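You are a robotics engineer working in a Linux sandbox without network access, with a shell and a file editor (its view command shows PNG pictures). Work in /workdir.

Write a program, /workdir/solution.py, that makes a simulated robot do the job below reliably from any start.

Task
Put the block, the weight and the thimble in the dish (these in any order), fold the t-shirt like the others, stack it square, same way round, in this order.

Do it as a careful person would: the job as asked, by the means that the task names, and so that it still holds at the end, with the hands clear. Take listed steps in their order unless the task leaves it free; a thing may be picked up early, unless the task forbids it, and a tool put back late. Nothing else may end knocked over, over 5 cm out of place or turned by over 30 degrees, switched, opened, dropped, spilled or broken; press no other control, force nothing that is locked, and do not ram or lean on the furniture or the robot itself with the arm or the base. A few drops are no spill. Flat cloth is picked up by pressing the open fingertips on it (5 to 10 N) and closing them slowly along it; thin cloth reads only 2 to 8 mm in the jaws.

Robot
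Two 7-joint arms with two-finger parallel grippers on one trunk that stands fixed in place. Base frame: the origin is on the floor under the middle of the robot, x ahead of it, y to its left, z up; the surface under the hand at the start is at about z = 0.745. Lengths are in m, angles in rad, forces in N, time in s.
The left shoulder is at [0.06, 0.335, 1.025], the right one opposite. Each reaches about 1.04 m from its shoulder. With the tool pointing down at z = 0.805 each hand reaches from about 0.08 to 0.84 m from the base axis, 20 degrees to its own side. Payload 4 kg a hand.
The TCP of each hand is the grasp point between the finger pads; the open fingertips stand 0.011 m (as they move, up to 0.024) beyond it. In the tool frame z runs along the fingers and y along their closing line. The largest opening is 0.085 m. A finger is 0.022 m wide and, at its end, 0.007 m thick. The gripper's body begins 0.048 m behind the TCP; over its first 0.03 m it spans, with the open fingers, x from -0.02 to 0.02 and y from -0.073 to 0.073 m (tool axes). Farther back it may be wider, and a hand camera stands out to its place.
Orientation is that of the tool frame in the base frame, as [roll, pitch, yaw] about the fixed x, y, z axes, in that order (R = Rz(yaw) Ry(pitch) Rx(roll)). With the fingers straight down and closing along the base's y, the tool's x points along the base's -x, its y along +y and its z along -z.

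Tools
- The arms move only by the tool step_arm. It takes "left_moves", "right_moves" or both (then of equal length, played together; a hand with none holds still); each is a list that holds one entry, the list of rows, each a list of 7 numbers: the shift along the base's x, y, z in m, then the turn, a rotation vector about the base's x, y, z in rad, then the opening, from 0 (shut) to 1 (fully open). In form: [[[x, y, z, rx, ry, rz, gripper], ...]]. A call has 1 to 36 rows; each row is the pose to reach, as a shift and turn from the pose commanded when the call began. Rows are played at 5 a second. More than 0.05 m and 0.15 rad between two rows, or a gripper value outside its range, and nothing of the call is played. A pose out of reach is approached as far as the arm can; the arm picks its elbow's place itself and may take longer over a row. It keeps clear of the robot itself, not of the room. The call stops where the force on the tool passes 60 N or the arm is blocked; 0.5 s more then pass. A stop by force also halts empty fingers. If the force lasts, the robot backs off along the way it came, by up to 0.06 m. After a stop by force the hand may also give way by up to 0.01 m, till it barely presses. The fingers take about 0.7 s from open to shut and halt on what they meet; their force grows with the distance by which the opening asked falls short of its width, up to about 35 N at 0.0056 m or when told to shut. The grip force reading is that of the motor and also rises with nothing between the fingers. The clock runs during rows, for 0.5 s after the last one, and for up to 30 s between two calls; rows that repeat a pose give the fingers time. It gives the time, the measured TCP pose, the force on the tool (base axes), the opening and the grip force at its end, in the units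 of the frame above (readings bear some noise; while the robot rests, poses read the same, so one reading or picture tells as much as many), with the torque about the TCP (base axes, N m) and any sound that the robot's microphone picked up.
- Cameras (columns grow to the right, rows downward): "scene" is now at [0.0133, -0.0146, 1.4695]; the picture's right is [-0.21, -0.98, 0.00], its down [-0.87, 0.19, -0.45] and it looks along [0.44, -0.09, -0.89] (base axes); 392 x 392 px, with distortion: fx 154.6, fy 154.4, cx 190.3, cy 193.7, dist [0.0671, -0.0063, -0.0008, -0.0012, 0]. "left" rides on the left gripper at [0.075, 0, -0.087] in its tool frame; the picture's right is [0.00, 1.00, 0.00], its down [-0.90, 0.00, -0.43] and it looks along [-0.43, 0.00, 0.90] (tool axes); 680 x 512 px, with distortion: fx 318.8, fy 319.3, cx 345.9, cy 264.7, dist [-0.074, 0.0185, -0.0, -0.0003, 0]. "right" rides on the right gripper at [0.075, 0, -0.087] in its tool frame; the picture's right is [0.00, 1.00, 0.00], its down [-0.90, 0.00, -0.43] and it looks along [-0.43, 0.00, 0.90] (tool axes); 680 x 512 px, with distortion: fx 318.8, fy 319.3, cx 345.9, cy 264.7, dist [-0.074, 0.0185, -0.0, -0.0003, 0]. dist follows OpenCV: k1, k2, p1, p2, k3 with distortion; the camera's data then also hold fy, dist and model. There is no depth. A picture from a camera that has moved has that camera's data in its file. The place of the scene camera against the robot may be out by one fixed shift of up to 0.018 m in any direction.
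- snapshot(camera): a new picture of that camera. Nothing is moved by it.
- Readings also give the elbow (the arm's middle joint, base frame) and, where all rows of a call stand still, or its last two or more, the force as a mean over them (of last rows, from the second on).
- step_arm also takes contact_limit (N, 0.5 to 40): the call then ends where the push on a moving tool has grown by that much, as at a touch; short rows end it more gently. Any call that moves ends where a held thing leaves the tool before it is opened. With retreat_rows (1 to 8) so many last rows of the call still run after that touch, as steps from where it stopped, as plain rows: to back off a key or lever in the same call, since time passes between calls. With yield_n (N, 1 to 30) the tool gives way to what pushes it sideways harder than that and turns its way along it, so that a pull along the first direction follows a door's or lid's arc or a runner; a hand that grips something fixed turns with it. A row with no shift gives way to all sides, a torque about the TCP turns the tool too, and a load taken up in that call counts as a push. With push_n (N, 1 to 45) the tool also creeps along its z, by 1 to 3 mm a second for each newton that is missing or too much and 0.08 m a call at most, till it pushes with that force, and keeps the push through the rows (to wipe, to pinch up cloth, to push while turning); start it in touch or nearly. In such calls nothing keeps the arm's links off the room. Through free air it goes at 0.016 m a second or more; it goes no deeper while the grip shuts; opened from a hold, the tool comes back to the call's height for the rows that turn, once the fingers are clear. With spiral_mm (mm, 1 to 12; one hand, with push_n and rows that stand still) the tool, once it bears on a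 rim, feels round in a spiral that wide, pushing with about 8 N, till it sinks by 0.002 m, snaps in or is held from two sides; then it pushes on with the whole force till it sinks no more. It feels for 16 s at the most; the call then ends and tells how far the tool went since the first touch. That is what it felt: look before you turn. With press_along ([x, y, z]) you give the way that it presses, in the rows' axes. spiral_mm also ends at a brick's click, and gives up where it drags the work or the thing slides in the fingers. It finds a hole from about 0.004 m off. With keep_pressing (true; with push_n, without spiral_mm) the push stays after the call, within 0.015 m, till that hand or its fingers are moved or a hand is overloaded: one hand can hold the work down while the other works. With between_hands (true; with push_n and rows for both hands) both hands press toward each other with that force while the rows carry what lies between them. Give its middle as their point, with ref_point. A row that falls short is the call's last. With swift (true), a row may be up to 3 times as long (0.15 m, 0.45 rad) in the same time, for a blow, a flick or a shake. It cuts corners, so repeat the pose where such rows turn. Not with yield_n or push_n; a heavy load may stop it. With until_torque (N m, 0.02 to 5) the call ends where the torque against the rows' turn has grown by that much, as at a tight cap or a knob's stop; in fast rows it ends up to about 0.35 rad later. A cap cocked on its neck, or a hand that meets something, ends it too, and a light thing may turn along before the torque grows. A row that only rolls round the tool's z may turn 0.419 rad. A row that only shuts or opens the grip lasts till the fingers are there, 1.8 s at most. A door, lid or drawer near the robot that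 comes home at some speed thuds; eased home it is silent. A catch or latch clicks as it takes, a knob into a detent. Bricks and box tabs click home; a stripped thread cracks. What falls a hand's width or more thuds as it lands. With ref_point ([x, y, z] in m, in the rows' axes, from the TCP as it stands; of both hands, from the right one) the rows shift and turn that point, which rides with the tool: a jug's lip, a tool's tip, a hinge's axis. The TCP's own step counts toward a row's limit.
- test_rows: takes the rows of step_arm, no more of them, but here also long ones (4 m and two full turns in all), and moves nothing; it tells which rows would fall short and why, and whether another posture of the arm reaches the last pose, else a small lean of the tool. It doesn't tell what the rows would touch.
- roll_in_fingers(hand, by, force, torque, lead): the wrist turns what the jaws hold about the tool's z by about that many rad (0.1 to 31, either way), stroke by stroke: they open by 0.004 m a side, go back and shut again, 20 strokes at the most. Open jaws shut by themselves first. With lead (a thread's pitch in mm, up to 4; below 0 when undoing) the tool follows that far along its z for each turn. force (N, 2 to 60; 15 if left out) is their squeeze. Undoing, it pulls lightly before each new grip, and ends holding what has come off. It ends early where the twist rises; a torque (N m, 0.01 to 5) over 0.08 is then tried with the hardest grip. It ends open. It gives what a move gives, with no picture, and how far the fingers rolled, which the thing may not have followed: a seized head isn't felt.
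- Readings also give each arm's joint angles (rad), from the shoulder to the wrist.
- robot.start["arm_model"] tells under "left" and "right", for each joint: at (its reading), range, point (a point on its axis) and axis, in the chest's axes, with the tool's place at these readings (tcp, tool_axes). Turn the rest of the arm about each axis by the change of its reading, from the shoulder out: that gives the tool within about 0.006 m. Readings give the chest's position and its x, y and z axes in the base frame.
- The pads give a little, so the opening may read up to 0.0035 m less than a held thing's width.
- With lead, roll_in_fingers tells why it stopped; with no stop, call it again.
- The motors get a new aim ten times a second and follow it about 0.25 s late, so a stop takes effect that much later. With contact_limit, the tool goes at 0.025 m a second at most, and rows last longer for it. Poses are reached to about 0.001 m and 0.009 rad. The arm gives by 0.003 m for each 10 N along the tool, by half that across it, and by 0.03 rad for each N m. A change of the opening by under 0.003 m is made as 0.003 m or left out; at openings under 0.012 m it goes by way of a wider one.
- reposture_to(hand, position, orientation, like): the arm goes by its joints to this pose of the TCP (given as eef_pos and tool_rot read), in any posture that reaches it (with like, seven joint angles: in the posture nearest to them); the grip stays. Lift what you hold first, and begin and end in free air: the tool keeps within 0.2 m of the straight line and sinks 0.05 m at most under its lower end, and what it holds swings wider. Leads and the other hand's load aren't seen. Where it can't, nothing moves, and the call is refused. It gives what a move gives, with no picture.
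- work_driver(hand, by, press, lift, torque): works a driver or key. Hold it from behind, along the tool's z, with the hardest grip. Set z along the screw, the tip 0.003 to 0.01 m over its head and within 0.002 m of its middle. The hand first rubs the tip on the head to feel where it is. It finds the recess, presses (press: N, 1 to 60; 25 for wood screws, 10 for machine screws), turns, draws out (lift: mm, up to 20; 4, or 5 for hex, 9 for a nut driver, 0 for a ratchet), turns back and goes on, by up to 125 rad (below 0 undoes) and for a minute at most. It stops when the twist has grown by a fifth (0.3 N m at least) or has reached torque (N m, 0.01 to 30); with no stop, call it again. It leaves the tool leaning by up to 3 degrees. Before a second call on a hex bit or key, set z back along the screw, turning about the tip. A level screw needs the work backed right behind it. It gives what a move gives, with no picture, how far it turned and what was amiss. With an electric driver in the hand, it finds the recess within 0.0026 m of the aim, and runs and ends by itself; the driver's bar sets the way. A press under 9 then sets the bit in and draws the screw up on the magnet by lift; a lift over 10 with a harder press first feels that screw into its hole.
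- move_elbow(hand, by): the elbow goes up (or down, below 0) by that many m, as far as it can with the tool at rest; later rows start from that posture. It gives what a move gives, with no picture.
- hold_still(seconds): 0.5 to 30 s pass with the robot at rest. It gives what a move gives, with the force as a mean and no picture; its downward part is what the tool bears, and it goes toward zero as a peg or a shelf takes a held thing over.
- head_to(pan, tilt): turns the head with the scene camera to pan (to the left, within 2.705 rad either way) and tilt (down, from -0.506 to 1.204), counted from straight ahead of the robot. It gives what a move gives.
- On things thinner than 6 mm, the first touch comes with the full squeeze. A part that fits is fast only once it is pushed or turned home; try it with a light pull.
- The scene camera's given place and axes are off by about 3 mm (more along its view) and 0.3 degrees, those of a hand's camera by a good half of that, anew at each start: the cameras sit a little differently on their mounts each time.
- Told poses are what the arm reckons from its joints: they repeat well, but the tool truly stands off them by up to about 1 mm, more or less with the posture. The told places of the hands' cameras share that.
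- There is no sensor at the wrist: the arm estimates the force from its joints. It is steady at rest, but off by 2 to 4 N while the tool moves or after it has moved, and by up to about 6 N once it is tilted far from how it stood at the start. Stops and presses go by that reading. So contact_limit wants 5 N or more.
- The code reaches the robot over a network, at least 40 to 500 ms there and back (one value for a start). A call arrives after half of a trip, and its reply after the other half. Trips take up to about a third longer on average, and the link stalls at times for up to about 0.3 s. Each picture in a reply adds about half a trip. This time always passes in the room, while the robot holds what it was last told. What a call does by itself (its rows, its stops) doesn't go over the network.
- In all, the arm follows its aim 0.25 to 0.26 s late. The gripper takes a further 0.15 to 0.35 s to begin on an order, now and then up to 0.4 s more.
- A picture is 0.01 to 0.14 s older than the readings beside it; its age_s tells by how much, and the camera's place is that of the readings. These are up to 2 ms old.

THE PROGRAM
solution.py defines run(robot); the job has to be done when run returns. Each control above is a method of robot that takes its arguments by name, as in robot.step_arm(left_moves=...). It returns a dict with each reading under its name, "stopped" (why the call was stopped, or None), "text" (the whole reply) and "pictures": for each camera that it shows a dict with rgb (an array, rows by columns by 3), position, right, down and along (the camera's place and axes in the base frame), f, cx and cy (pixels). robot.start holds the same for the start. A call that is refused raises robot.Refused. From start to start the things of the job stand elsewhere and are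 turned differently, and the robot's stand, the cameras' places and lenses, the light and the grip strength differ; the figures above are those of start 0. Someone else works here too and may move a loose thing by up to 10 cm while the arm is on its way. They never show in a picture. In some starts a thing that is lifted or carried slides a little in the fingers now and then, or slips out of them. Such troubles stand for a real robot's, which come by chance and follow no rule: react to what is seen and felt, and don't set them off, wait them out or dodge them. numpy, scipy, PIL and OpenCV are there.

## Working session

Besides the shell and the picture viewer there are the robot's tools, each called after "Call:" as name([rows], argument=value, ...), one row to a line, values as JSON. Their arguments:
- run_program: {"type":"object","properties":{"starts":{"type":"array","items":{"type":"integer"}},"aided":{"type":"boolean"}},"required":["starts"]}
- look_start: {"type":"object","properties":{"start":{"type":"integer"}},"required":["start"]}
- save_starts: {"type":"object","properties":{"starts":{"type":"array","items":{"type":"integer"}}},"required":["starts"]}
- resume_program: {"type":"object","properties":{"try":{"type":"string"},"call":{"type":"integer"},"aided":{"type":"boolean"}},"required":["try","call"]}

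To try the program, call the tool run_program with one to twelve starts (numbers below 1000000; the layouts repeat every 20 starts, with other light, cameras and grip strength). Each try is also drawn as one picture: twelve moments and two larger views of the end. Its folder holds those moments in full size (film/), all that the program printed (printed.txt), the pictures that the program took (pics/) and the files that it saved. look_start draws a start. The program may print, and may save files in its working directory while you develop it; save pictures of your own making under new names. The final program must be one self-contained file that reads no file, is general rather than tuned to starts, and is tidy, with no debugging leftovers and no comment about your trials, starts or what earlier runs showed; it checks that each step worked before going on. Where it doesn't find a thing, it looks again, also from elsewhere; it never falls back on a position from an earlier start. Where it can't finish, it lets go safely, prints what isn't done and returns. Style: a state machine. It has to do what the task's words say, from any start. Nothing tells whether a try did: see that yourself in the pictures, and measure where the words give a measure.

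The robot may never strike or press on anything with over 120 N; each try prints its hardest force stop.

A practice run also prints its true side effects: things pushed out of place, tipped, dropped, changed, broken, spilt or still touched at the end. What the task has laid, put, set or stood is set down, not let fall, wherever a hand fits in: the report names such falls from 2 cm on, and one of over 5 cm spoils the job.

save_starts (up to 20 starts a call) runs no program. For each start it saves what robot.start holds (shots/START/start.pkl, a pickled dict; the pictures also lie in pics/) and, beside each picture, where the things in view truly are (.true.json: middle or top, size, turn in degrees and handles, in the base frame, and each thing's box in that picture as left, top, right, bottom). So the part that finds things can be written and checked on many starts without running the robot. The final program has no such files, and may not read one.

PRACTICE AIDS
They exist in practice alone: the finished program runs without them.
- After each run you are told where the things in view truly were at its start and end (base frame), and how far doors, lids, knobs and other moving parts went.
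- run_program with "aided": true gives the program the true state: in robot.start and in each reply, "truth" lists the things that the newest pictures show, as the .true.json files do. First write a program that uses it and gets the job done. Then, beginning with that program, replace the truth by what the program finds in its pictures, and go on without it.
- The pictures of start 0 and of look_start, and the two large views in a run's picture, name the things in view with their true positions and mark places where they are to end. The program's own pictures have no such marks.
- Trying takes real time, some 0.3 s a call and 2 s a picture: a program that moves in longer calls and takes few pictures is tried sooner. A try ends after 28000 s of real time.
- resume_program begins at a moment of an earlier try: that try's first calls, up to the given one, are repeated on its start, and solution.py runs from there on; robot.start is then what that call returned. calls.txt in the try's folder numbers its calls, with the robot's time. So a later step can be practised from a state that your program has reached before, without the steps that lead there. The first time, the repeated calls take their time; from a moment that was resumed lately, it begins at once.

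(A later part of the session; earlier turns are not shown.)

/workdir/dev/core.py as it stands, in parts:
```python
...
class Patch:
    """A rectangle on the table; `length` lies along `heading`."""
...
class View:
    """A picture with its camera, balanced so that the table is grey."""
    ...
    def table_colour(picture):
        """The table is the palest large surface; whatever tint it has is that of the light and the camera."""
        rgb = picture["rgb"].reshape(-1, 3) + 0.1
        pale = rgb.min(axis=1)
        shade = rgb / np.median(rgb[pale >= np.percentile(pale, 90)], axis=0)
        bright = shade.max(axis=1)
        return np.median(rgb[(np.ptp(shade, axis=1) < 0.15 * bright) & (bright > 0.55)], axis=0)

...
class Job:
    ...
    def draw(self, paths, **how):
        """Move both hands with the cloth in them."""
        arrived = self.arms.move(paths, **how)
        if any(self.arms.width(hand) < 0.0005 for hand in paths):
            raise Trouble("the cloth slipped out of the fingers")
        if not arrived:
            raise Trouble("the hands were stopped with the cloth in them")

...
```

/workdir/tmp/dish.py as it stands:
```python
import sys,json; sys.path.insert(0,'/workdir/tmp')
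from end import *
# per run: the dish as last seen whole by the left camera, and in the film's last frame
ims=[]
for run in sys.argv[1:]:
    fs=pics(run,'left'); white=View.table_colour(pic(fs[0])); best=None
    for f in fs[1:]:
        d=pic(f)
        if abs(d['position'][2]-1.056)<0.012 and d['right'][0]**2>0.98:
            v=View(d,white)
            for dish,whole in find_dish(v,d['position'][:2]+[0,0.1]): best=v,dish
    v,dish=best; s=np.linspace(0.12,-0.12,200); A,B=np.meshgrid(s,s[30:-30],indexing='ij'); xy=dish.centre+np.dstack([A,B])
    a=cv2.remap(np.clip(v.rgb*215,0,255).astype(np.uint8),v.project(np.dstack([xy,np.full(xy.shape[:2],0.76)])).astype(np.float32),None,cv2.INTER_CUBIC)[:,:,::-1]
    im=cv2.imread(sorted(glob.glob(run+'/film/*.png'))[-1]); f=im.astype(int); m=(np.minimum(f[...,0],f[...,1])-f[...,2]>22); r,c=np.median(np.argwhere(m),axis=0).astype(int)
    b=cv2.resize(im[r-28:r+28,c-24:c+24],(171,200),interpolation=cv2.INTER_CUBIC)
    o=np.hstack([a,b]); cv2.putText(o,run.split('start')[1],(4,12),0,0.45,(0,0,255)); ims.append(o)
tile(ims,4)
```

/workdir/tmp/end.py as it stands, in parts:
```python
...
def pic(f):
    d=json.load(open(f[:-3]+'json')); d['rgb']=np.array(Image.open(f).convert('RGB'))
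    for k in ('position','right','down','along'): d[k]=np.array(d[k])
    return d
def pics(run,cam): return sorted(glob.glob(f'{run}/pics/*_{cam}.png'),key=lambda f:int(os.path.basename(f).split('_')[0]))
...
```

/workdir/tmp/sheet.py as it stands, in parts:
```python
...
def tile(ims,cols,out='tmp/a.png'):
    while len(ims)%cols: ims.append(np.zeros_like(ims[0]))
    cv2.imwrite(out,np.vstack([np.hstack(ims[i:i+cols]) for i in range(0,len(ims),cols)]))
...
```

```bash
cd /workdir; python tmp/end.py 048 7010:.597,-.529,-89 7014:.58,-.54,-91 7007:.501,-.568,-102 7008:.458,-.605,-84 7001:.392,-.597,-80 7003:.428,-.522,-64 7002:.361,-.462,-93 7004:.504,-.412,-81 7011:.466,-.462,-92 7013:.401,-.447,-89 7016:.586,-.51,-92 7019:.533,-.417,-72; cp tmp/a.png tmp/b.png; python tmp/dish.py runs/048_*; cmp solution.py dev/core.py && echo same; grep -nE "truth|open\(|pickle|import |print\(" solution.py; grep -n "#" solution.py
```

```text
7010 near,right,far,left mm [-7. 10. -1. -5.] collar -0.014
7014 near,right,far,left mm [ 0. -3. -4. -3.] collar 0.005
7007 near,right,far,left mm [  8.  -1. -14.  -1.] collar -0.009
7008 near,right,far,left mm [-8. -1. -1. -6.] collar -0.001
7001 near,right,far,left mm [-7. -4. -0. -4.] collar 0.001
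7003 near,right,far,left mm [ -4.   0.  -3. -11.] collar 0.001
7002 near,right,far,left mm [-6. -4.  0.  3.] collar 0.003
7004 near,right,far,left mm [-6. -4. -3. -4.] collar -0.002
7011 near,right,far,left mm [-2. -6. -3. -4.] collar -0.001
7013 near,right,far,left mm [-0.  4. -9. -4.] collar -0.008
7016 near,right,far,left mm [-12.   7.   4.  -4.] collar -0.014
7019 near,right,far,left mm [-1. -5. -4. -0.] collar 0.005
same
15:from collections import Counter
16:from contextlib import suppress
17:from dataclasses import dataclass, replace
19:import cv2
20:import numpy as np
21:from scipy.spatial.transform import Rotation
770:                print(f"{state.__name__}: {trouble}")
1337:        print("Done: the things are in the dish and the t-shirt is folded and stacked.")
1346:        print(f"Stopped: {reason}. Not done: {'; '.join(job.not_done())}.")
28:WRIST_NEAR, WRIST_FAR = 0.285, 0.718     # comfortable distances of a wrist from its shoulder
29:SHOULDER_ROOM = 0.21                     # and from the other one, seen from above
31:PLAIN_POSTURE = [-0.3, 0.5, -0.8, 1.45, 0.35, 1.35, 2.5]     # joint angles (rad) with room to all sides
41:CLEAR = TABLE + 0.11                     # fingertips at this height pass over everything
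61:# ---------------------------------------------------------------- geometry
258:# ---------------------------------------------------------------- pictures
568:# ---------------------------------------------------------------- the robot
674:    bite: float              # how far in from the edge the inner finger stands
676:    thinnest: float          # the least that the jaws read with all layers between them
694:    SHUT = replace(HOLD, half_span=0.058)        # the leaning fingers creep inward as they pinch
701:        self.uneven = 0.005          # how much more of the cloth the leaning left hand bites off than the right
745:# ---------------------------------------------------------------- the job
825:    # -- finding things
905:    # -- the loose things
1062:    # -- folding
1076:        # The inner finger stays on its spot while the outer one scoops up the edge.
1127:            # A path close to a triangle leaves the flap hanging slack, so the shirt stays put.
1158:            # Each hand leans a little, which keeps the left wrist clear of the right forearm.
1164:            self.park("right")           # its forearm stands over the left wrist
1219:        # Lifting back toward the robot drags the collar within reach.
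1246:        if far > 1.5 * near:             # the fold is straight, the hem and the collar are not
1250:    # -- stacking
1294:        return 0.0 if offset is None else offset - 0.004     # the slanting view shows it a little too far left
1344:    except Exception as reason:          # Unfinished, or anything unforeseen
```

View /workdir/tmp/b.png

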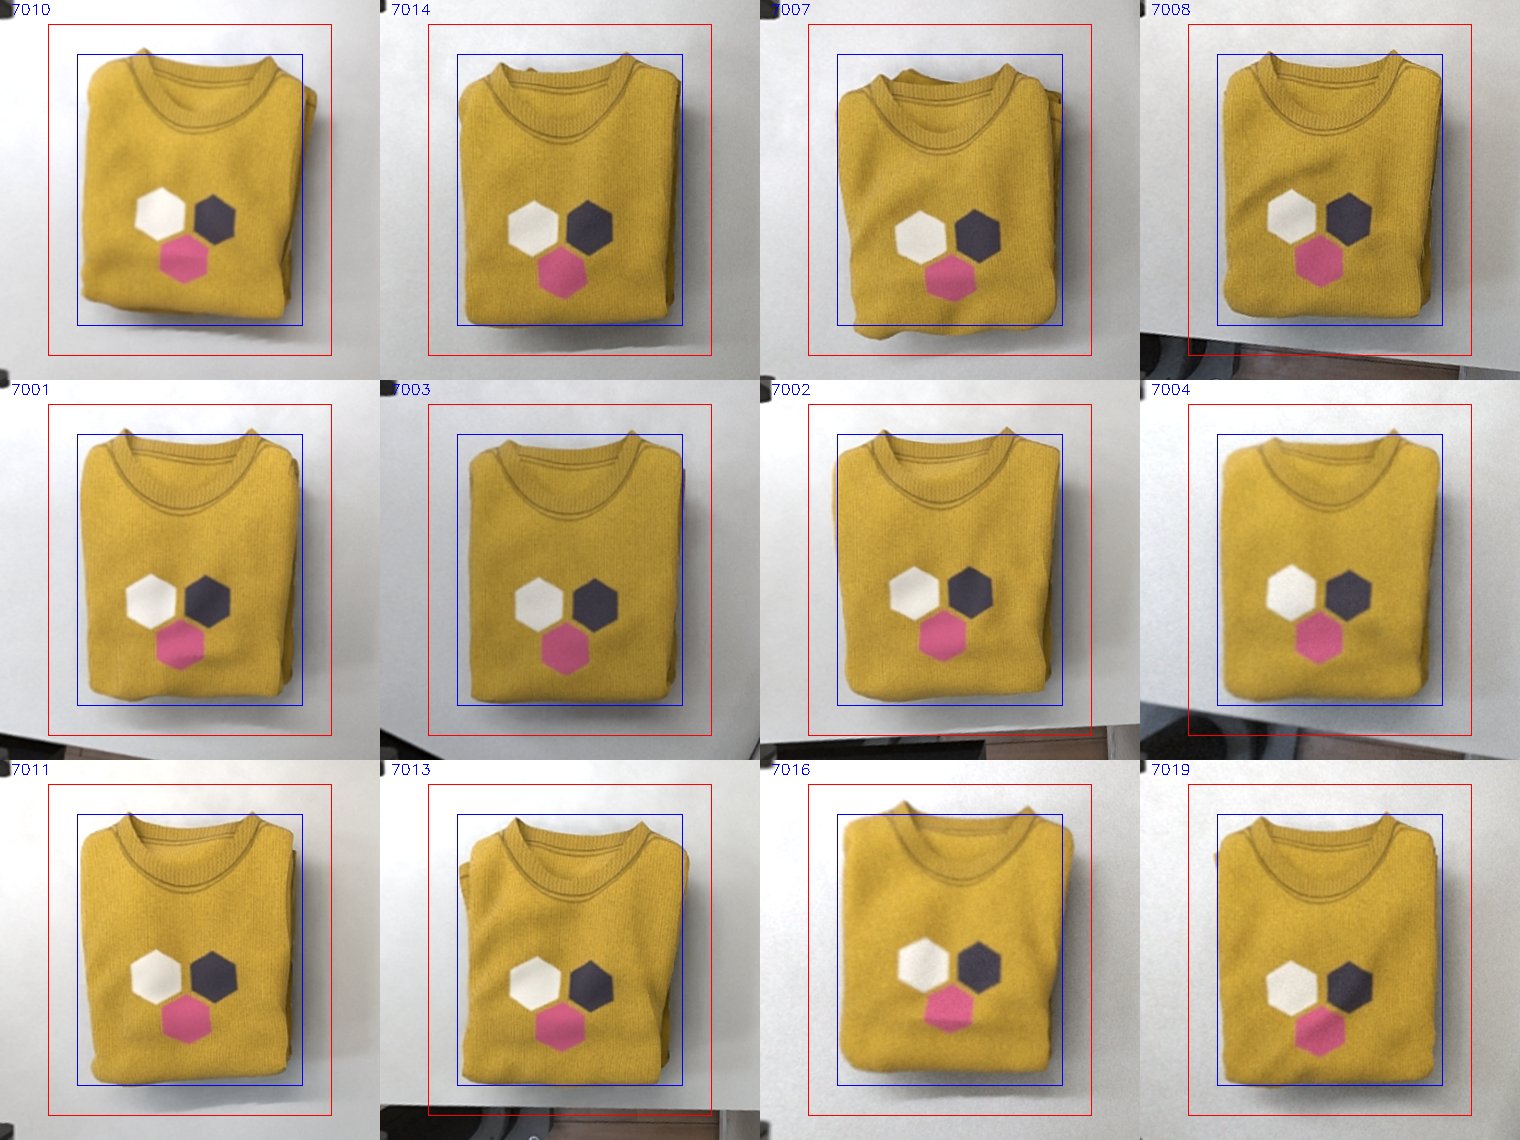

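View /workdir/tmp/a.png

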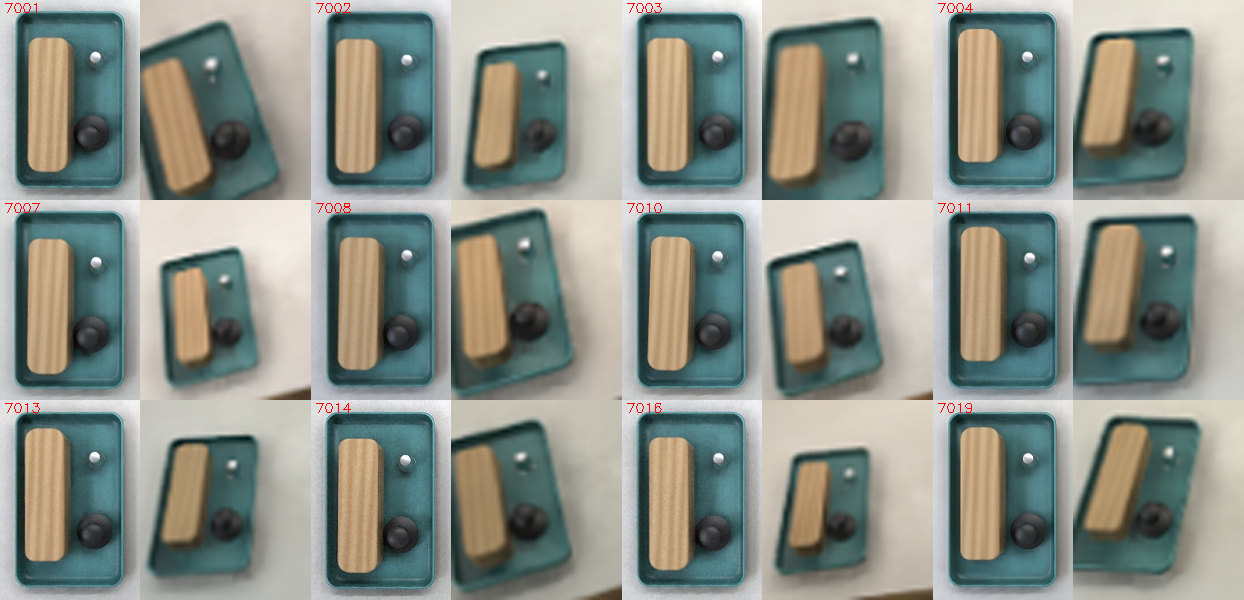

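Call:
run_program(starts=[3010,3014,5028])

```text
start 3010: the program ran to its end; ended at 307 s after 149 calls; force stops 0; side effects: none; picture: runs/049_start3010/film.png
truly, at the start (base frame, m): block middle [0.477, -0.167, 0.766], turned -87.0 degrees; dish top [0.497, 0.123, 0.749], turned -90.0 degrees; weight middle [0.607, -0.257, 0.765], turned 90.0 degrees; thimble middle [0.587, -0.077, 0.761], turned 90.0 degrees; yellow t-shirt middle [0.618, -0.167, 0.747], its own corners (two of the hem, then the upper outer ends) [[0.387, -0.333, 0.747], [0.387, 0.0, 0.747], [0.733, 0.086, 0.748], [0.733, -0.419, 0.748]], the middle of its top edge [0.821, -0.167, 0.747], 100% lying open; dish middle [0.497, 0.123, 0.755], turned -90.0 degrees; folded yellow t-shirt middle [0.595, -0.56, 0.776], turned -108.0 degrees; folded yellow t-shirt middle [0.604, -0.558, 0.755], turned -111.0 degrees
truly, at the end (base frame, m): block middle [0.493, 0.143, 0.766], turned 180.0 degrees; dish top [0.497, 0.123, 0.749], turned -90.0 degrees; weight middle [0.457, 0.093, 0.767], turned 101.0 degrees; yellow t-shirt middle [0.585, -0.536, 0.799], its own corners (two of the hem, then the upper outer ends) [[0.68, -0.483, 0.794], [0.696, -0.596, 0.793], [0.642, -0.493, 0.801], [0.618, -0.581, 0.796]], the middle of its top edge [0.697, -0.553, 0.791], 28% lying open; folded yellow t-shirt middle [0.598, -0.531, 0.776], turned -91.0 degrees; folded yellow t-shirt middle [0.608, -0.532, 0.755], turned -95.0 degrees; dish middle [0.497, 0.123, 0.755], turned -90.0 degrees
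clear_thing: the weight slipped out of the fingers
Done: the things are in the dish and the t-shirt is folded and stacked.

start 3014: the program ran to its end; ended at 269 s after 134 calls; force stops 0; side effects: none; picture: runs/049_start3014/film.png
truly, at the start (base frame, m): block middle [0.477, -0.167, 0.766], turned -87.0 degrees; dish top [0.497, 0.123, 0.749], turned -90.0 degrees; weight middle [0.61, -0.254, 0.765], turned 89.0 degrees; thimble middle [0.587, -0.077, 0.761], turned 90.0 degrees; yellow t-shirt middle [0.618, -0.167, 0.747], its own corners (two of the hem, then the upper outer ends) [[0.387, -0.333, 0.747], [0.387, 0.0, 0.747], [0.733, 0.086, 0.748], [0.733, -0.419, 0.748]], the middle of its top edge [0.821, -0.167, 0.747], 100% lying open; dish middle [0.497, 0.123, 0.755], turned -90.0 degrees; folded yellow t-shirt middle [0.581, -0.546, 0.776], turned -94.0 degrees; folded yellow t-shirt middle [0.591, -0.547, 0.755], turned -97.0 degrees
truly, at the end (base frame, m): block middle [0.491, 0.148, 0.766], turned -180.0 degrees; dish top [0.497, 0.124, 0.749], turned -90.0 degrees; weight middle [0.454, 0.1, 0.767], turned 89.0 degrees; thimble middle [0.542, 0.091, 0.761], turned 90.0 degrees; yellow t-shirt middle [0.568, -0.538, 0.8], its own corners (two of the hem, then the upper outer ends) [[0.659, -0.503, 0.797], [0.676, -0.586, 0.794], [0.62, -0.481, 0.801], [0.598, -0.586, 0.796]], the middle of its top edge [0.687, -0.539, 0.788], 27% lying open; folded yellow t-shirt middle [0.581, -0.541, 0.776], turned -91.0 degrees; folded yellow t-shirt middle [0.591, -0.542, 0.755], turned -95.0 degrees; dish middle [0.497, 0.124, 0.755], turned -90.0 degrees
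Done: the things are in the dish and the t-shirt is folded and stacked.

start 5028: the program ran to its end; ended at 305 s after 129 calls; force stops 0; side effects: none; picture: runs/049_start5028/film.png
truly, at the start (base frame, m): block middle [0.427, -0.217, 0.766], turned -87.0 degrees; dish top [0.447, 0.073, 0.749], turned -90.0 degrees; weight middle [0.55, -0.308, 0.765], turned 91.0 degrees; thimble middle [0.537, -0.127, 0.761], turned 90.0 degrees; yellow t-shirt middle [0.568, -0.217, 0.747], its own corners (two of the hem, then the upper outer ends) [[0.337, -0.383, 0.747], [0.337, -0.05, 0.747], [0.683, 0.036, 0.748], [0.683, -0.469, 0.748]], the middle of its top edge [0.771, -0.217, 0.747], 100% lying open; dish middle [0.447, 0.073, 0.755], turned -90.0 degrees; folded yellow t-shirt middle [0.458, -0.605, 0.776], turned -84.0 degrees; folded yellow t-shirt middle [0.47, -0.596, 0.755], turned -86.0 degrees
truly, at the end (base frame, m): block middle [0.44, 0.094, 0.766], turned 180.0 degrees; dish top [0.447, 0.073, 0.749], turned -90.0 degrees; weight middle [0.405, 0.05, 0.767], turned 91.0 degrees; yellow t-shirt middle [0.437, -0.604, 0.801], its own corners (two of the hem, then the upper outer ends) [[0.55, -0.565, 0.799], [0.553, -0.621, 0.801], [0.46, -0.542, 0.81], [0.469, -0.63, 0.795]], the middle of its top edge [0.543, -0.592, 0.802], 25% lying open; folded yellow t-shirt middle [0.458, -0.605, 0.776], turned -84.0 degrees; folded yellow t-shirt middle [0.47, -0.596, 0.755], turned -86.0 degrees; dish middle [0.447, 0.073, 0.755], turned -90.0 degrees
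Done: the things are in the dish and the t-shirt is folded and stacked.
```

Call:
run_program(starts=[8000,8005,8006,8009,8012,8015,8017,8018,8010,8007])

```text
start 8000: the program ran to its end; ended at 241 s after 126 calls; force stops 0; side effects: none; picture: runs/050_start8000/film.png
truly, at the start (base frame, m): block middle [0.377, -0.117, 0.766], turned -87.0 degrees; dish top [0.397, 0.173, 0.749], turned -90.0 degrees; weight middle [0.507, -0.207, 0.765], turned 90.0 degrees; thimble middle [0.487, -0.025, 0.761], turned 93.0 degrees; yellow t-shirt middle [0.518, -0.117, 0.747], its own corners (two of the hem, then the upper outer ends) [[0.287, -0.283, 0.747], [0.287, 0.05, 0.747], [0.633, 0.136, 0.748], [0.633, -0.369, 0.748]], the middle of its top edge [0.721, -0.117, 0.747], 100% lying open; dish middle [0.397, 0.173, 0.755], turned -90.0 degrees; folded yellow t-shirt middle [0.424, -0.479, 0.776], turned -98.0 degrees; folded yellow t-shirt middle [0.434, -0.482, 0.755], turned -100.0 degrees
truly, at the end (base frame, m): block middle [0.39, 0.193, 0.766], turned 180.0 degrees; dish top [0.397, 0.173, 0.749], turned -90.0 degrees; weight middle [0.361, 0.143, 0.767], turned 90.0 degrees; yellow t-shirt middle [0.412, -0.476, 0.803], its own corners (two of the hem, then the upper outer ends) [[0.514, -0.458, 0.792], [0.508, -0.526, 0.791], [0.457, -0.418, 0.811], [0.432, -0.543, 0.804]], the middle of its top edge [0.524, -0.5, 0.788], 26% lying open; folded yellow t-shirt middle [0.424, -0.479, 0.776], turned -98.0 degrees; folded yellow t-shirt middle [0.434, -0.482, 0.755], turned -100.0 degrees; dish middle [0.397, 0.173, 0.755], turned -90.0 degrees
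Done: the things are in the dish and the t-shirt is folded and stacked.

start 8005: the program ran to its end; ended at 249 s after 118 calls; force stops 0; side effects: none; picture: runs/050_start8005/film.png
truly, at the start (base frame, m): block middle [0.427, -0.067, 0.766], turned -87.0 degrees; dish top [0.447, 0.223, 0.749], turned -90.0 degrees; weight middle [0.557, -0.157, 0.765], turned 90.0 degrees; thimble middle [0.537, 0.023, 0.761], turned 90.0 degrees; yellow t-shirt middle [0.568, -0.067, 0.747], its own corners (two of the hem, then the upper outer ends) [[0.337, -0.233, 0.747], [0.336, 0.1, 0.747], [0.683, 0.186, 0.748], [0.683, -0.319, 0.748]], the middle of its top edge [0.771, -0.067, 0.747], 100% lying open; dish middle [0.447, 0.223, 0.755], turned -90.0 degrees; folded yellow t-shirt middle [0.489, -0.449, 0.776], turned -65.0 degrees; folded yellow t-shirt middle [0.496, -0.443, 0.755], turned -68.0 degrees
truly, at the end (base frame, m): block middle [0.452, 0.242, 0.766], turned 0.0 degrees; dish top [0.447, 0.223, 0.749], turned -90.0 degrees; weight middle [0.407, 0.192, 0.767], turned 90.0 degrees; thimble middle [0.497, 0.19, 0.761], turned 90.0 degrees; yellow t-shirt middle [0.482, -0.451, 0.8], its own corners (two of the hem, then the upper outer ends) [[0.558, -0.379, 0.792], [0.595, -0.439, 0.797], [0.496, -0.381, 0.809], [0.534, -0.479, 0.797]], the middle of its top edge [0.586, -0.405, 0.791], 27% lying open; folded yellow t-shirt middle [0.489, -0.449, 0.776], turned -65.0 degrees; folded yellow t-shirt middle [0.496, -0.443, 0.755], turned -68.0 degrees; dish middle [0.447, 0.223, 0.755], turned -90.0 degrees
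Done: the things are in the dish and the t-shirt is folded and stacked.

start 8006: the program ran to its end; ended at 288 s after 147 calls; force stops 0; side effects: none; picture: runs/050_start8006/film.png
truly, at the start (base frame, m): block middle [0.332, -0.068, 0.766], turned -91.0 degrees; dish top [0.347, 0.223, 0.749], turned -90.0 degrees; weight middle [0.457, -0.157, 0.765], turned 90.0 degrees; thimble middle [0.437, 0.023, 0.761], turned 90.0 degrees; yellow t-shirt middle [0.468, -0.067, 0.747], its own corners (two of the hem, then the upper outer ends) [[0.237, -0.233, 0.747], [0.236, 0.1, 0.747], [0.583, 0.186, 0.748], [0.583, -0.319, 0.748]], the middle of its top edge [0.671, -0.067, 0.747], 100% lying open; folded yellow t-shirt middle [0.34, -0.43, 0.776], turned -91.0 degrees; dish middle [0.347, 0.223, 0.755], turned -90.0 degrees; folded yellow t-shirt middle [0.35, -0.428, 0.755], turned -94.0 degrees
truly, at the end (base frame, m): block middle [0.341, 0.244, 0.766], turned -179.0 degrees; dish top [0.347, 0.222, 0.749], turned -90.0 degrees; weight middle [0.309, 0.194, 0.766], turned -53.0 degrees; yellow t-shirt middle [0.331, -0.429, 0.799], its own corners (two of the hem, then the upper outer ends) [[0.44, -0.394, 0.797], [0.429, -0.475, 0.793], [0.378, -0.386, 0.808], [0.363, -0.487, 0.796]], the middle of its top edge [0.445, -0.437, 0.79], 27% lying open; folded yellow t-shirt middle [0.34, -0.43, 0.776], turned -91.0 degrees; folded yellow t-shirt middle [0.35, -0.428, 0.755], turned -94.0 degrees; dish middle [0.347, 0.222, 0.755], turned -90.0 degrees
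clear_thing: the weight slipped out of the fingers
clear_thing: the weight slipped out of the fingers
Done: the things are in the dish and the t-shirt is folded and stacked.

start 8009: the program ran to its end; ended at 263 s after 125 calls; force stops 0; side effects: none; picture: runs/050_start8009/film.png
truly, at the start (base frame, m): block middle [0.377, -0.067, 0.766], turned -87.0 degrees; dish top [0.397, 0.223, 0.749], turned -90.0 degrees; weight middle [0.507, -0.157, 0.765], turned 90.0 degrees; thimble middle [0.487, 0.023, 0.761], turned 90.0 degrees; yellow t-shirt middle [0.518, -0.067, 0.747], its own corners (two of the hem, then the upper outer ends) [[0.287, -0.234, 0.747], [0.287, 0.099, 0.747], [0.633, 0.185, 0.748], [0.633, -0.319, 0.748]], the middle of its top edge [0.721, -0.067, 0.747], 100% lying open; folded yellow t-shirt middle [0.469, -0.442, 0.776], turned -92.0 degrees; folded yellow t-shirt middle [0.479, -0.441, 0.755], turned -94.0 degrees; dish middle [0.397, 0.223, 0.755], turned -90.0 degrees
truly, at the end (base frame, m): block middle [0.389, 0.24, 0.766], turned 180.0 degrees; dish top [0.397, 0.223, 0.749], turned -90.0 degrees; weight middle [0.361, 0.194, 0.767], turned 90.0 degrees; thimble middle [0.447, 0.189, 0.761], turned 90.0 degrees; yellow t-shirt middle [0.461, -0.44, 0.8], its own corners (two of the hem, then the upper outer ends) [[0.552, -0.399, 0.792], [0.557, -0.481, 0.797], [0.518, -0.429, 0.796], [0.503, -0.499, 0.805]], the middle of its top edge [0.579, -0.445, 0.788], 28% lying open; folded yellow t-shirt middle [0.469, -0.442, 0.776], turned -92.0 degrees; folded yellow t-shirt middle [0.479, -0.441, 0.755], turned -94.0 degrees; dish middle [0.397, 0.223, 0.755], turned -90.0 degrees
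Done: the things are in the dish and the t-shirt is folded and stacked.

start 8012: the program ran to its end; ended at 271 s after 133 calls; force stops 0; side effects: none; picture: runs/050_start8012/film.png
truly, at the start (base frame, m): block middle [0.477, -0.067, 0.766], turned -87.0 degrees; dish top [0.497, 0.223, 0.749], turned -90.0 degrees; weight middle [0.607, -0.157, 0.765], turned 90.0 degrees; thimble middle [0.587, 0.023, 0.761], turned 90.0 degrees; yellow t-shirt middle [0.618, -0.067, 0.747], its own corners (two of the hem, then the upper outer ends) [[0.387, -0.233, 0.747], [0.386, 0.1, 0.747], [0.733, 0.186, 0.748], [0.733, -0.319, 0.748]], the middle of its top edge [0.821, -0.067, 0.747], 100% lying open; dish middle [0.497, 0.223, 0.755], turned -90.0 degrees; folded yellow t-shirt middle [0.537, -0.447, 0.776], turned -80.0 degrees; folded yellow t-shirt middle [0.548, -0.435, 0.755], turned -83.0 degrees
truly, at the end (base frame, m): block middle [0.5, 0.246, 0.766], turned 0.0 degrees; dish top [0.497, 0.223, 0.749], turned -90.0 degrees; weight middle [0.455, 0.199, 0.767], turned 86.0 degrees; yellow t-shirt middle [0.527, -0.446, 0.8], its own corners (two of the hem, then the upper outer ends) [[0.624, -0.4, 0.794], [0.639, -0.476, 0.795], [0.562, -0.38, 0.812], [0.581, -0.49, 0.796]], the middle of its top edge [0.638, -0.423, 0.79], 26% lying open; folded yellow t-shirt middle [0.537, -0.447, 0.776], turned -80.0 degrees; folded yellow t-shirt middle [0.548, -0.435, 0.755], turned -83.0 degrees; dish middle [0.497, 0.223, 0.755], turned -90.0 degrees
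clear_thing: the weight slipped out of the fingers
Done: the things are in the dish and the t-shirt is folded and stacked.

start 8015: the program ran to its end; ended at 248 s after 126 calls; force stops 0; side effects: none; picture: runs/050_start8015/film.png
truly, at the start (base frame, m): block middle [0.378, -0.116, 0.766], turned -90.0 degrees; dish top [0.397, 0.173, 0.749], turned -90.0 degrees; weight middle [0.5, -0.209, 0.765], turned 91.0 degrees; thimble middle [0.487, -0.027, 0.761], turned 90.0 degrees; yellow t-shirt middle [0.518, -0.117, 0.747], its own corners (two of the hem, then the upper outer ends) [[0.287, -0.283, 0.747], [0.287, 0.05, 0.747], [0.633, 0.136, 0.748], [0.633, -0.369, 0.748]], the middle of its top edge [0.721, -0.117, 0.747], 100% lying open; dish middle [0.397, 0.173, 0.755], turned -90.0 degrees; folded yellow t-shirt middle [0.421, -0.509, 0.776], turned -83.0 degrees; folded yellow t-shirt middle [0.433, -0.499, 0.755], turned -85.0 degrees
truly, at the end (base frame, m): block middle [0.394, 0.196, 0.766], turned 178.0 degrees; dish top [0.397, 0.173, 0.749], turned -90.0 degrees; weight middle [0.355, 0.141, 0.767], turned 94.0 degrees; yellow t-shirt middle [0.409, -0.508, 0.801], its own corners (two of the hem, then the upper outer ends) [[0.5, -0.471, 0.8], [0.522, -0.538, 0.797], [0.436, -0.444, 0.806], [0.446, -0.534, 0.795]], the middle of its top edge [0.525, -0.483, 0.788], 26% lying open; folded yellow t-shirt middle [0.421, -0.509, 0.776], turned -83.0 degrees; folded yellow t-shirt middle [0.433, -0.499, 0.755], turned -85.0 degrees; dish middle [0.397, 0.173, 0.755], turned -90.0 degrees
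Done: the things are in the dish and the t-shirt is folded and stacked.

start 8017: the program ran to its end; ended at 276 s after 130 calls; force stops 0; side effects: none; picture: runs/050_start8017/film.png
truly, at the start (base frame, m): block middle [0.327, -0.067, 0.766], turned -87.0 degrees; dish top [0.347, 0.223, 0.749], turned -90.0 degrees; weight middle [0.457, -0.157, 0.765], turned 90.0 degrees; thimble middle [0.437, 0.023, 0.761], turned 90.0 degrees; yellow t-shirt middle [0.468, -0.067, 0.747], its own corners (two of the hem, then the upper outer ends) [[0.237, -0.234, 0.747], [0.237, 0.099, 0.747], [0.583, 0.185, 0.748], [0.583, -0.319, 0.748]], the middle of its top edge [0.671, -0.067, 0.747], 100% lying open; folded yellow t-shirt middle [0.349, -0.457, 0.776], turned -92.0 degrees; folded yellow t-shirt middle [0.359, -0.456, 0.755], turned -95.0 degrees; dish middle [0.347, 0.223, 0.755], turned -90.0 degrees
truly, at the end (base frame, m): block middle [0.339, 0.242, 0.766], turned 180.0 degrees; dish top [0.347, 0.223, 0.749], turned -90.0 degrees; weight middle [0.312, 0.195, 0.767], turned 90.0 degrees; thimble middle [0.395, 0.192, 0.761], turned 90.0 degrees; yellow t-shirt middle [0.345, -0.455, 0.8], its own corners (two of the hem, then the upper outer ends) [[0.45, -0.422, 0.796], [0.441, -0.511, 0.797], [0.399, -0.402, 0.81], [0.381, -0.497, 0.795]], the middle of its top edge [0.459, -0.456, 0.789], 27% lying open; folded yellow t-shirt middle [0.349, -0.457, 0.776], turned -92.0 degrees; folded yellow t-shirt middle [0.359, -0.456, 0.755], turned -95.0 degrees; dish middle [0.347, 0.223, 0.755], turned -90.0 degrees
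Done: the things are in the dish and the t-shirt is folded and stacked.

start 8018: the program ran to its end; ended at 232 s after 121 calls; force stops 0; side effects: none; picture: runs/050_start8018/film.png
truly, at the start (base frame, m): block middle [0.477, -0.067, 0.766], turned -87.0 degrees; dish top [0.497, 0.223, 0.749], turned -90.0 degrees; weight middle [0.607, -0.157, 0.765], turned 90.0 degrees; thimble middle [0.587, 0.023, 0.761], turned 90.0 degrees; yellow t-shirt middle [0.618, -0.067, 0.747], its own corners (two of the hem, then the upper outer ends) [[0.387, -0.233, 0.747], [0.386, 0.1, 0.747], [0.733, 0.186, 0.748], [0.733, -0.319, 0.748]], the middle of its top edge [0.821, -0.067, 0.747], 100% lying open; folded yellow t-shirt middle [0.504, -0.464, 0.776], turned -81.0 degrees; dish middle [0.497, 0.223, 0.755], turned -90.0 degrees; folded yellow t-shirt middle [0.515, -0.453, 0.755], turned -83.0 degrees
truly, at the end (base frame, m): block middle [0.502, 0.243, 0.766], turned 0.0 degrees; dish top [0.497, 0.223, 0.749], turned -90.0 degrees; weight middle [0.456, 0.198, 0.767], turned 89.0 degrees; thimble middle [0.545, 0.189, 0.761], turned 90.0 degrees; yellow t-shirt middle [0.496, -0.464, 0.8], its own corners (two of the hem, then the upper outer ends) [[0.585, -0.403, 0.795], [0.606, -0.497, 0.797], [0.524, -0.395, 0.802], [0.536, -0.509, 0.8]], the middle of its top edge [0.608, -0.445, 0.789], 27% lying open; folded yellow t-shirt middle [0.504, -0.464, 0.776], turned -81.0 degrees; folded yellow t-shirt middle [0.515, -0.453, 0.755], turned -83.0 degrees; dish middle [0.497, 0.223, 0.755], turned -90.0 degrees
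Done: the things are in the dish and the t-shirt is folded and stacked.

start 8010: the program ran to its end; ended at 296 s after 134 calls; force stops 0; side effects: none; picture: runs/050_start8010/film.png
truly, at the start (base frame, m): block middle [0.477, -0.167, 0.766], turned -87.0 degrees; dish top [0.497, 0.123, 0.749], turned -90.0 degrees; weight middle [0.607, -0.257, 0.765], turned 90.0 degrees; thimble middle [0.587, -0.077, 0.761], turned 90.0 degrees; yellow t-shirt middle [0.618, -0.167, 0.747], its own corners (two of the hem, then the upper outer ends) [[0.387, -0.333, 0.747], [0.387, 0.0, 0.747], [0.733, 0.086, 0.748], [0.733, -0.419, 0.748]], the middle of its top edge [0.821, -0.167, 0.747], 100% lying open; dish middle [0.497, 0.123, 0.755], turned -90.0 degrees; folded yellow t-shirt middle [0.595, -0.56, 0.776], turned -108.0 degrees; folded yellow t-shirt middle [0.604, -0.558, 0.755], turned -111.0 degrees
truly, at the end (base frame, m): block middle [0.492, 0.145, 0.766], turned -180.0 degrees; dish top [0.497, 0.123, 0.749], turned -90.0 degrees; weight middle [0.458, 0.098, 0.767], turned 90.0 degrees; yellow t-shirt middle [0.597, -0.525, 0.8], its own corners (two of the hem, then the upper outer ends) [[0.694, -0.495, 0.793], [0.703, -0.568, 0.797], [0.643, -0.471, 0.801], [0.632, -0.575, 0.797]], the middle of its top edge [0.71, -0.521, 0.788], 26% lying open; folded yellow t-shirt middle [0.597, -0.529, 0.776], turned -89.0 degrees; folded yellow t-shirt middle [0.607, -0.528, 0.755], turned -93.0 degrees; dish middle [0.497, 0.123, 0.755], turned -90.0 degrees
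Done: the things are in the dish and the t-shirt is folded and stacked.

start 8007: the program ran to its end; ended at 260 s after 128 calls; force stops 0; side effects: none; picture: runs/050_start8007/film.png
truly, at the start (base frame, m): block middle [0.377, -0.167, 0.766], turned -87.0 degrees; dish top [0.397, 0.123, 0.749], turned -90.0 degrees; weight middle [0.51, -0.259, 0.765], turned 89.0 degrees; thimble middle [0.487, -0.077, 0.761], turned 90.0 degrees; yellow t-shirt middle [0.518, -0.167, 0.747], its own corners (two of the hem, then the upper outer ends) [[0.287, -0.334, 0.747], [0.287, -0.001, 0.747], [0.633, 0.085, 0.748], [0.633, -0.419, 0.748]], the middle of its top edge [0.721, -0.167, 0.747], 100% lying open; folded yellow t-shirt middle [0.501, -0.568, 0.776], turned -102.0 degrees; dish middle [0.397, 0.123, 0.755], turned -90.0 degrees; folded yellow t-shirt middle [0.511, -0.569, 0.755], turned -105.0 degrees
truly, at the end (base frame, m): block middle [0.39, 0.145, 0.766], turned 180.0 degrees; dish top [0.397, 0.123, 0.749], turned -90.0 degrees; weight middle [0.356, 0.099, 0.767], turned 89.0 degrees; thimble middle [0.443, 0.09, 0.761], turned 90.0 degrees; yellow t-shirt middle [0.487, -0.567, 0.8], its own corners (two of the hem, then the upper outer ends) [[0.593, -0.573, 0.799], [0.576, -0.628, 0.798], [0.542, -0.528, 0.8], [0.503, -0.623, 0.796]], the middle of its top edge [0.595, -0.601, 0.795], 26% lying open; folded yellow t-shirt middle [0.501, -0.568, 0.776], turned -102.0 degrees; folded yellow t-shirt middle [0.511, -0.569, 0.755], turned -105.0 degrees; dish middle [0.397, 0.123, 0.755], turned -90.0 degrees
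Done: the things are in the dish and the t-shirt is folded and stacked.
```

```bash
cd /workdir; python tmp/end.py 049 3010:.598,-.531,-91 3014:.581,-.541,-91 5028:.458,-.605,-84; cp tmp/a.png tmp/c.png;  python tmp/end.py 050 8000:.424,-.479,-98 8005:.489,-.449,-65 8006:.34,-.43,-91 8009:.469,-.442,-92 8012:.537,-.447,-80 8015:.421,-.509,-83 8017:.349,-.457,-92 8018:.504,-.464,-81 8010:.597,-.529,-89 8007:.501,-.568,-102; python - <<'E'
import cv2,numpy as np
a=cv2.imread('tmp/a.png');c=cv2.imread('tmp/c.png')
w=a.shape[1]; c=np.pad(c,((0,0),(0,w-c.shape[1]),(0,0))); cv2.imwrite('tmp/b.png',np.vstack([c,a]))
E
python tmp/dish.py runs/049_* runs/050_*
```

```text
3010 near,right,far,left mm [-1. 14. -7. -0.] collar -0.022
3014 near,right,far,left mm [-0. -4. -3. -0.] collar 0.004
5028 near,right,far,left mm [  9.  -4. -16.  -4.] collar -0.007
8000 near,right,far,left mm [ 0. -3. -4. -6.] collar -0.009
8005 near,right,far,left mm [-5. -5. -0. -4.] collar -0.003
8006 near,right,far,left mm [-1.  2. -2. -0.] collar -0.005
8009 near,right,far,left mm [ 1. -6. -1. -1.] collar -0.001
8012 near,right,far,left mm [-2. -1. -3. -2.] collar 0.005
8015 near,right,far,left mm [ 2. -4. -4. -8.] collar 0.009
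8017 near,right,far,left mm [-7.  7.  0. -3.] collar 0.003
8018 near,right,far,left mm [-6.  1. -2. -1.] collar -0.002
8010 near,right,far,left mm [-11.  -1.   5.  -1.] collar 0.001
8007 near,right,far,left mm [  5.  11. -10.  -5.] collar -0.014
```

View /workdir/tmp/b.png

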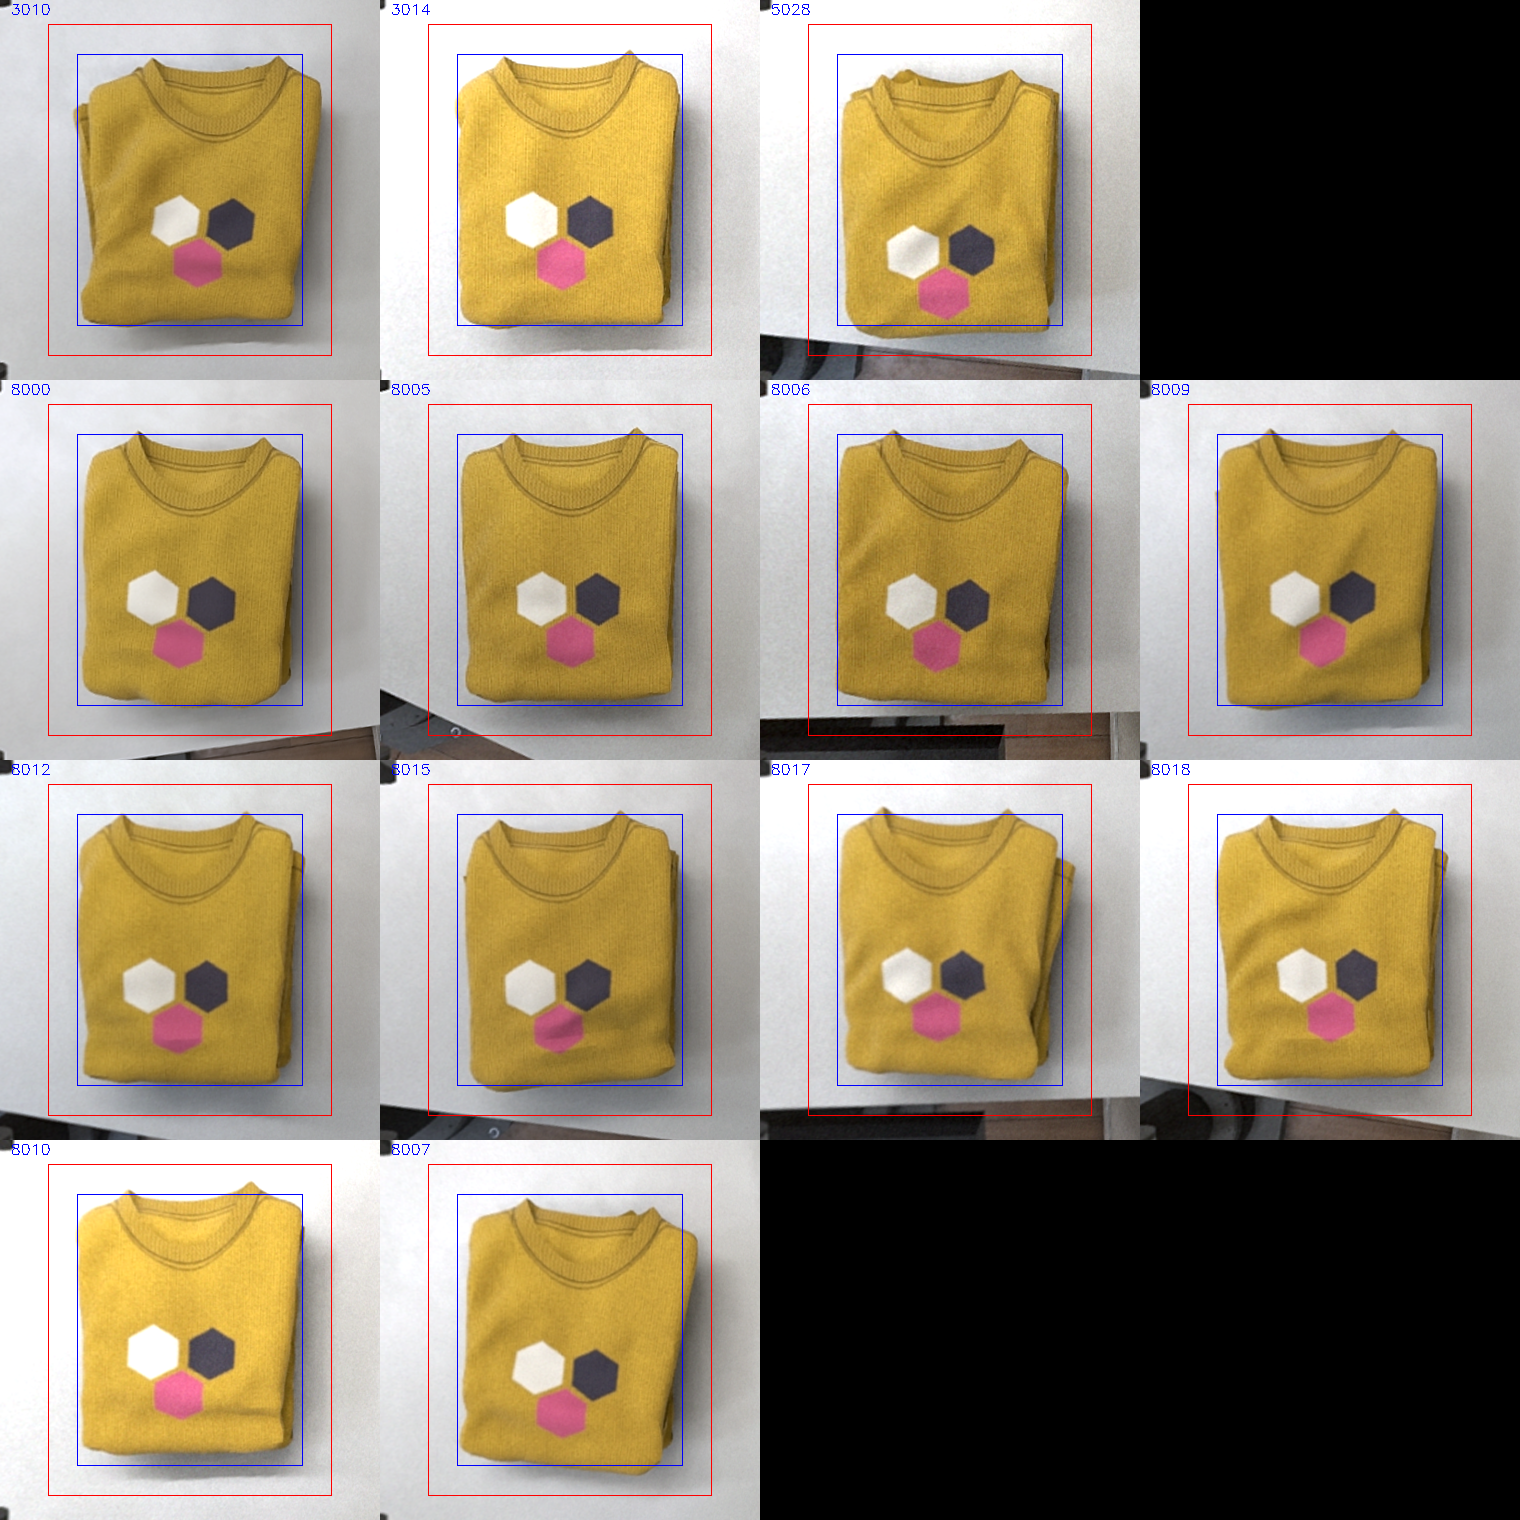

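View /workdir/tmp/a.png

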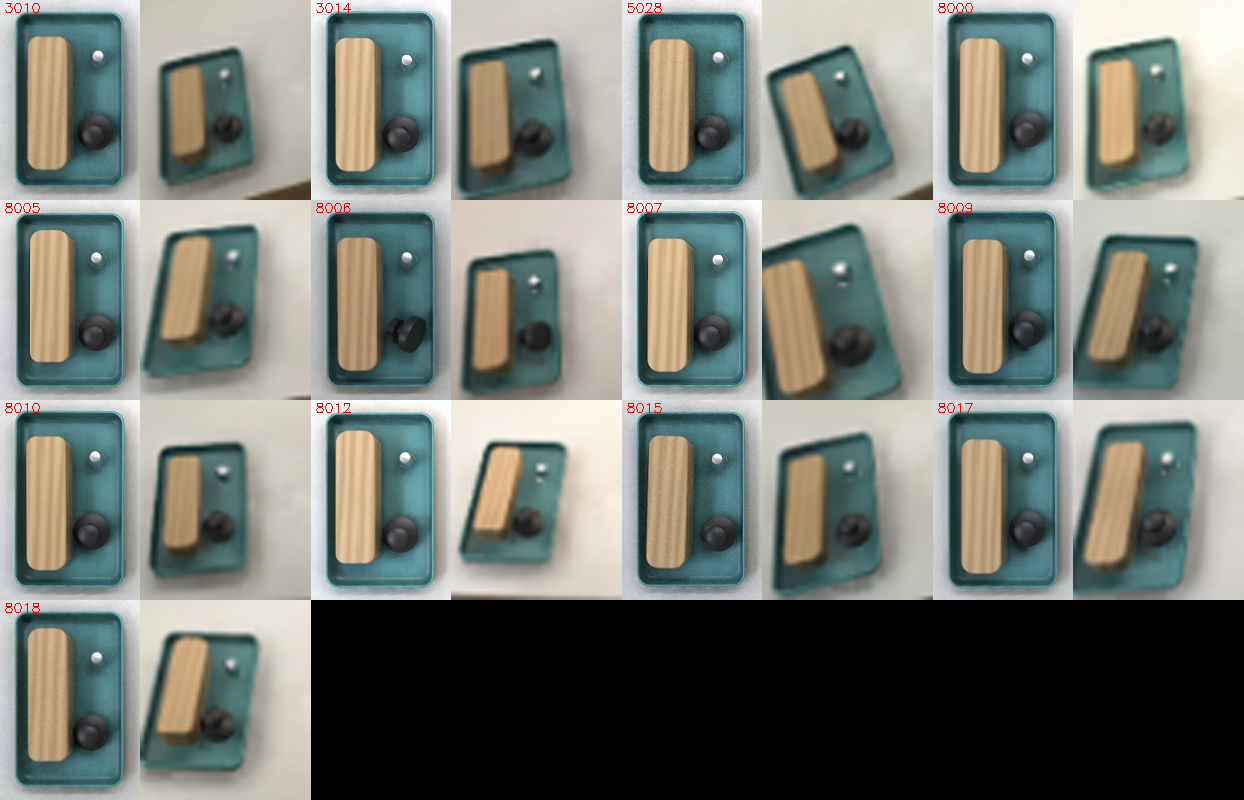

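```bash
cd /workdir; python - <<'E'
import sys; sys.path.insert(0,'tmp')
from held import *
ims=[]
for run,x,y,yaw in (('runs/050_start8017',.349,-.457,-92),('runs/049_start3010',.598,-.531,-91)):
    p=Patch(np.array([x,y]),yaw+90,0.229,0.189); fs=pics(run,'right'); v=View(pic(fs[-1]),View.table_colour(pic(fs[0])))
    im=draw(v,p,0.80,0,0.14,700)
    for mm in range(-130,131,10):
        u=int(350+mm*2.5); cv2.line(im,(u,130),(u,140 if mm%50 else 150),(0,0,255),1)
    ims.append(im)
tile(ims,2)
E
cmp solution.py dev/core.py && cmp solution.py runs/050_start8007/solution.py && echo "solution.py is the tested file"
```

```text
solution.py is the tested file
```

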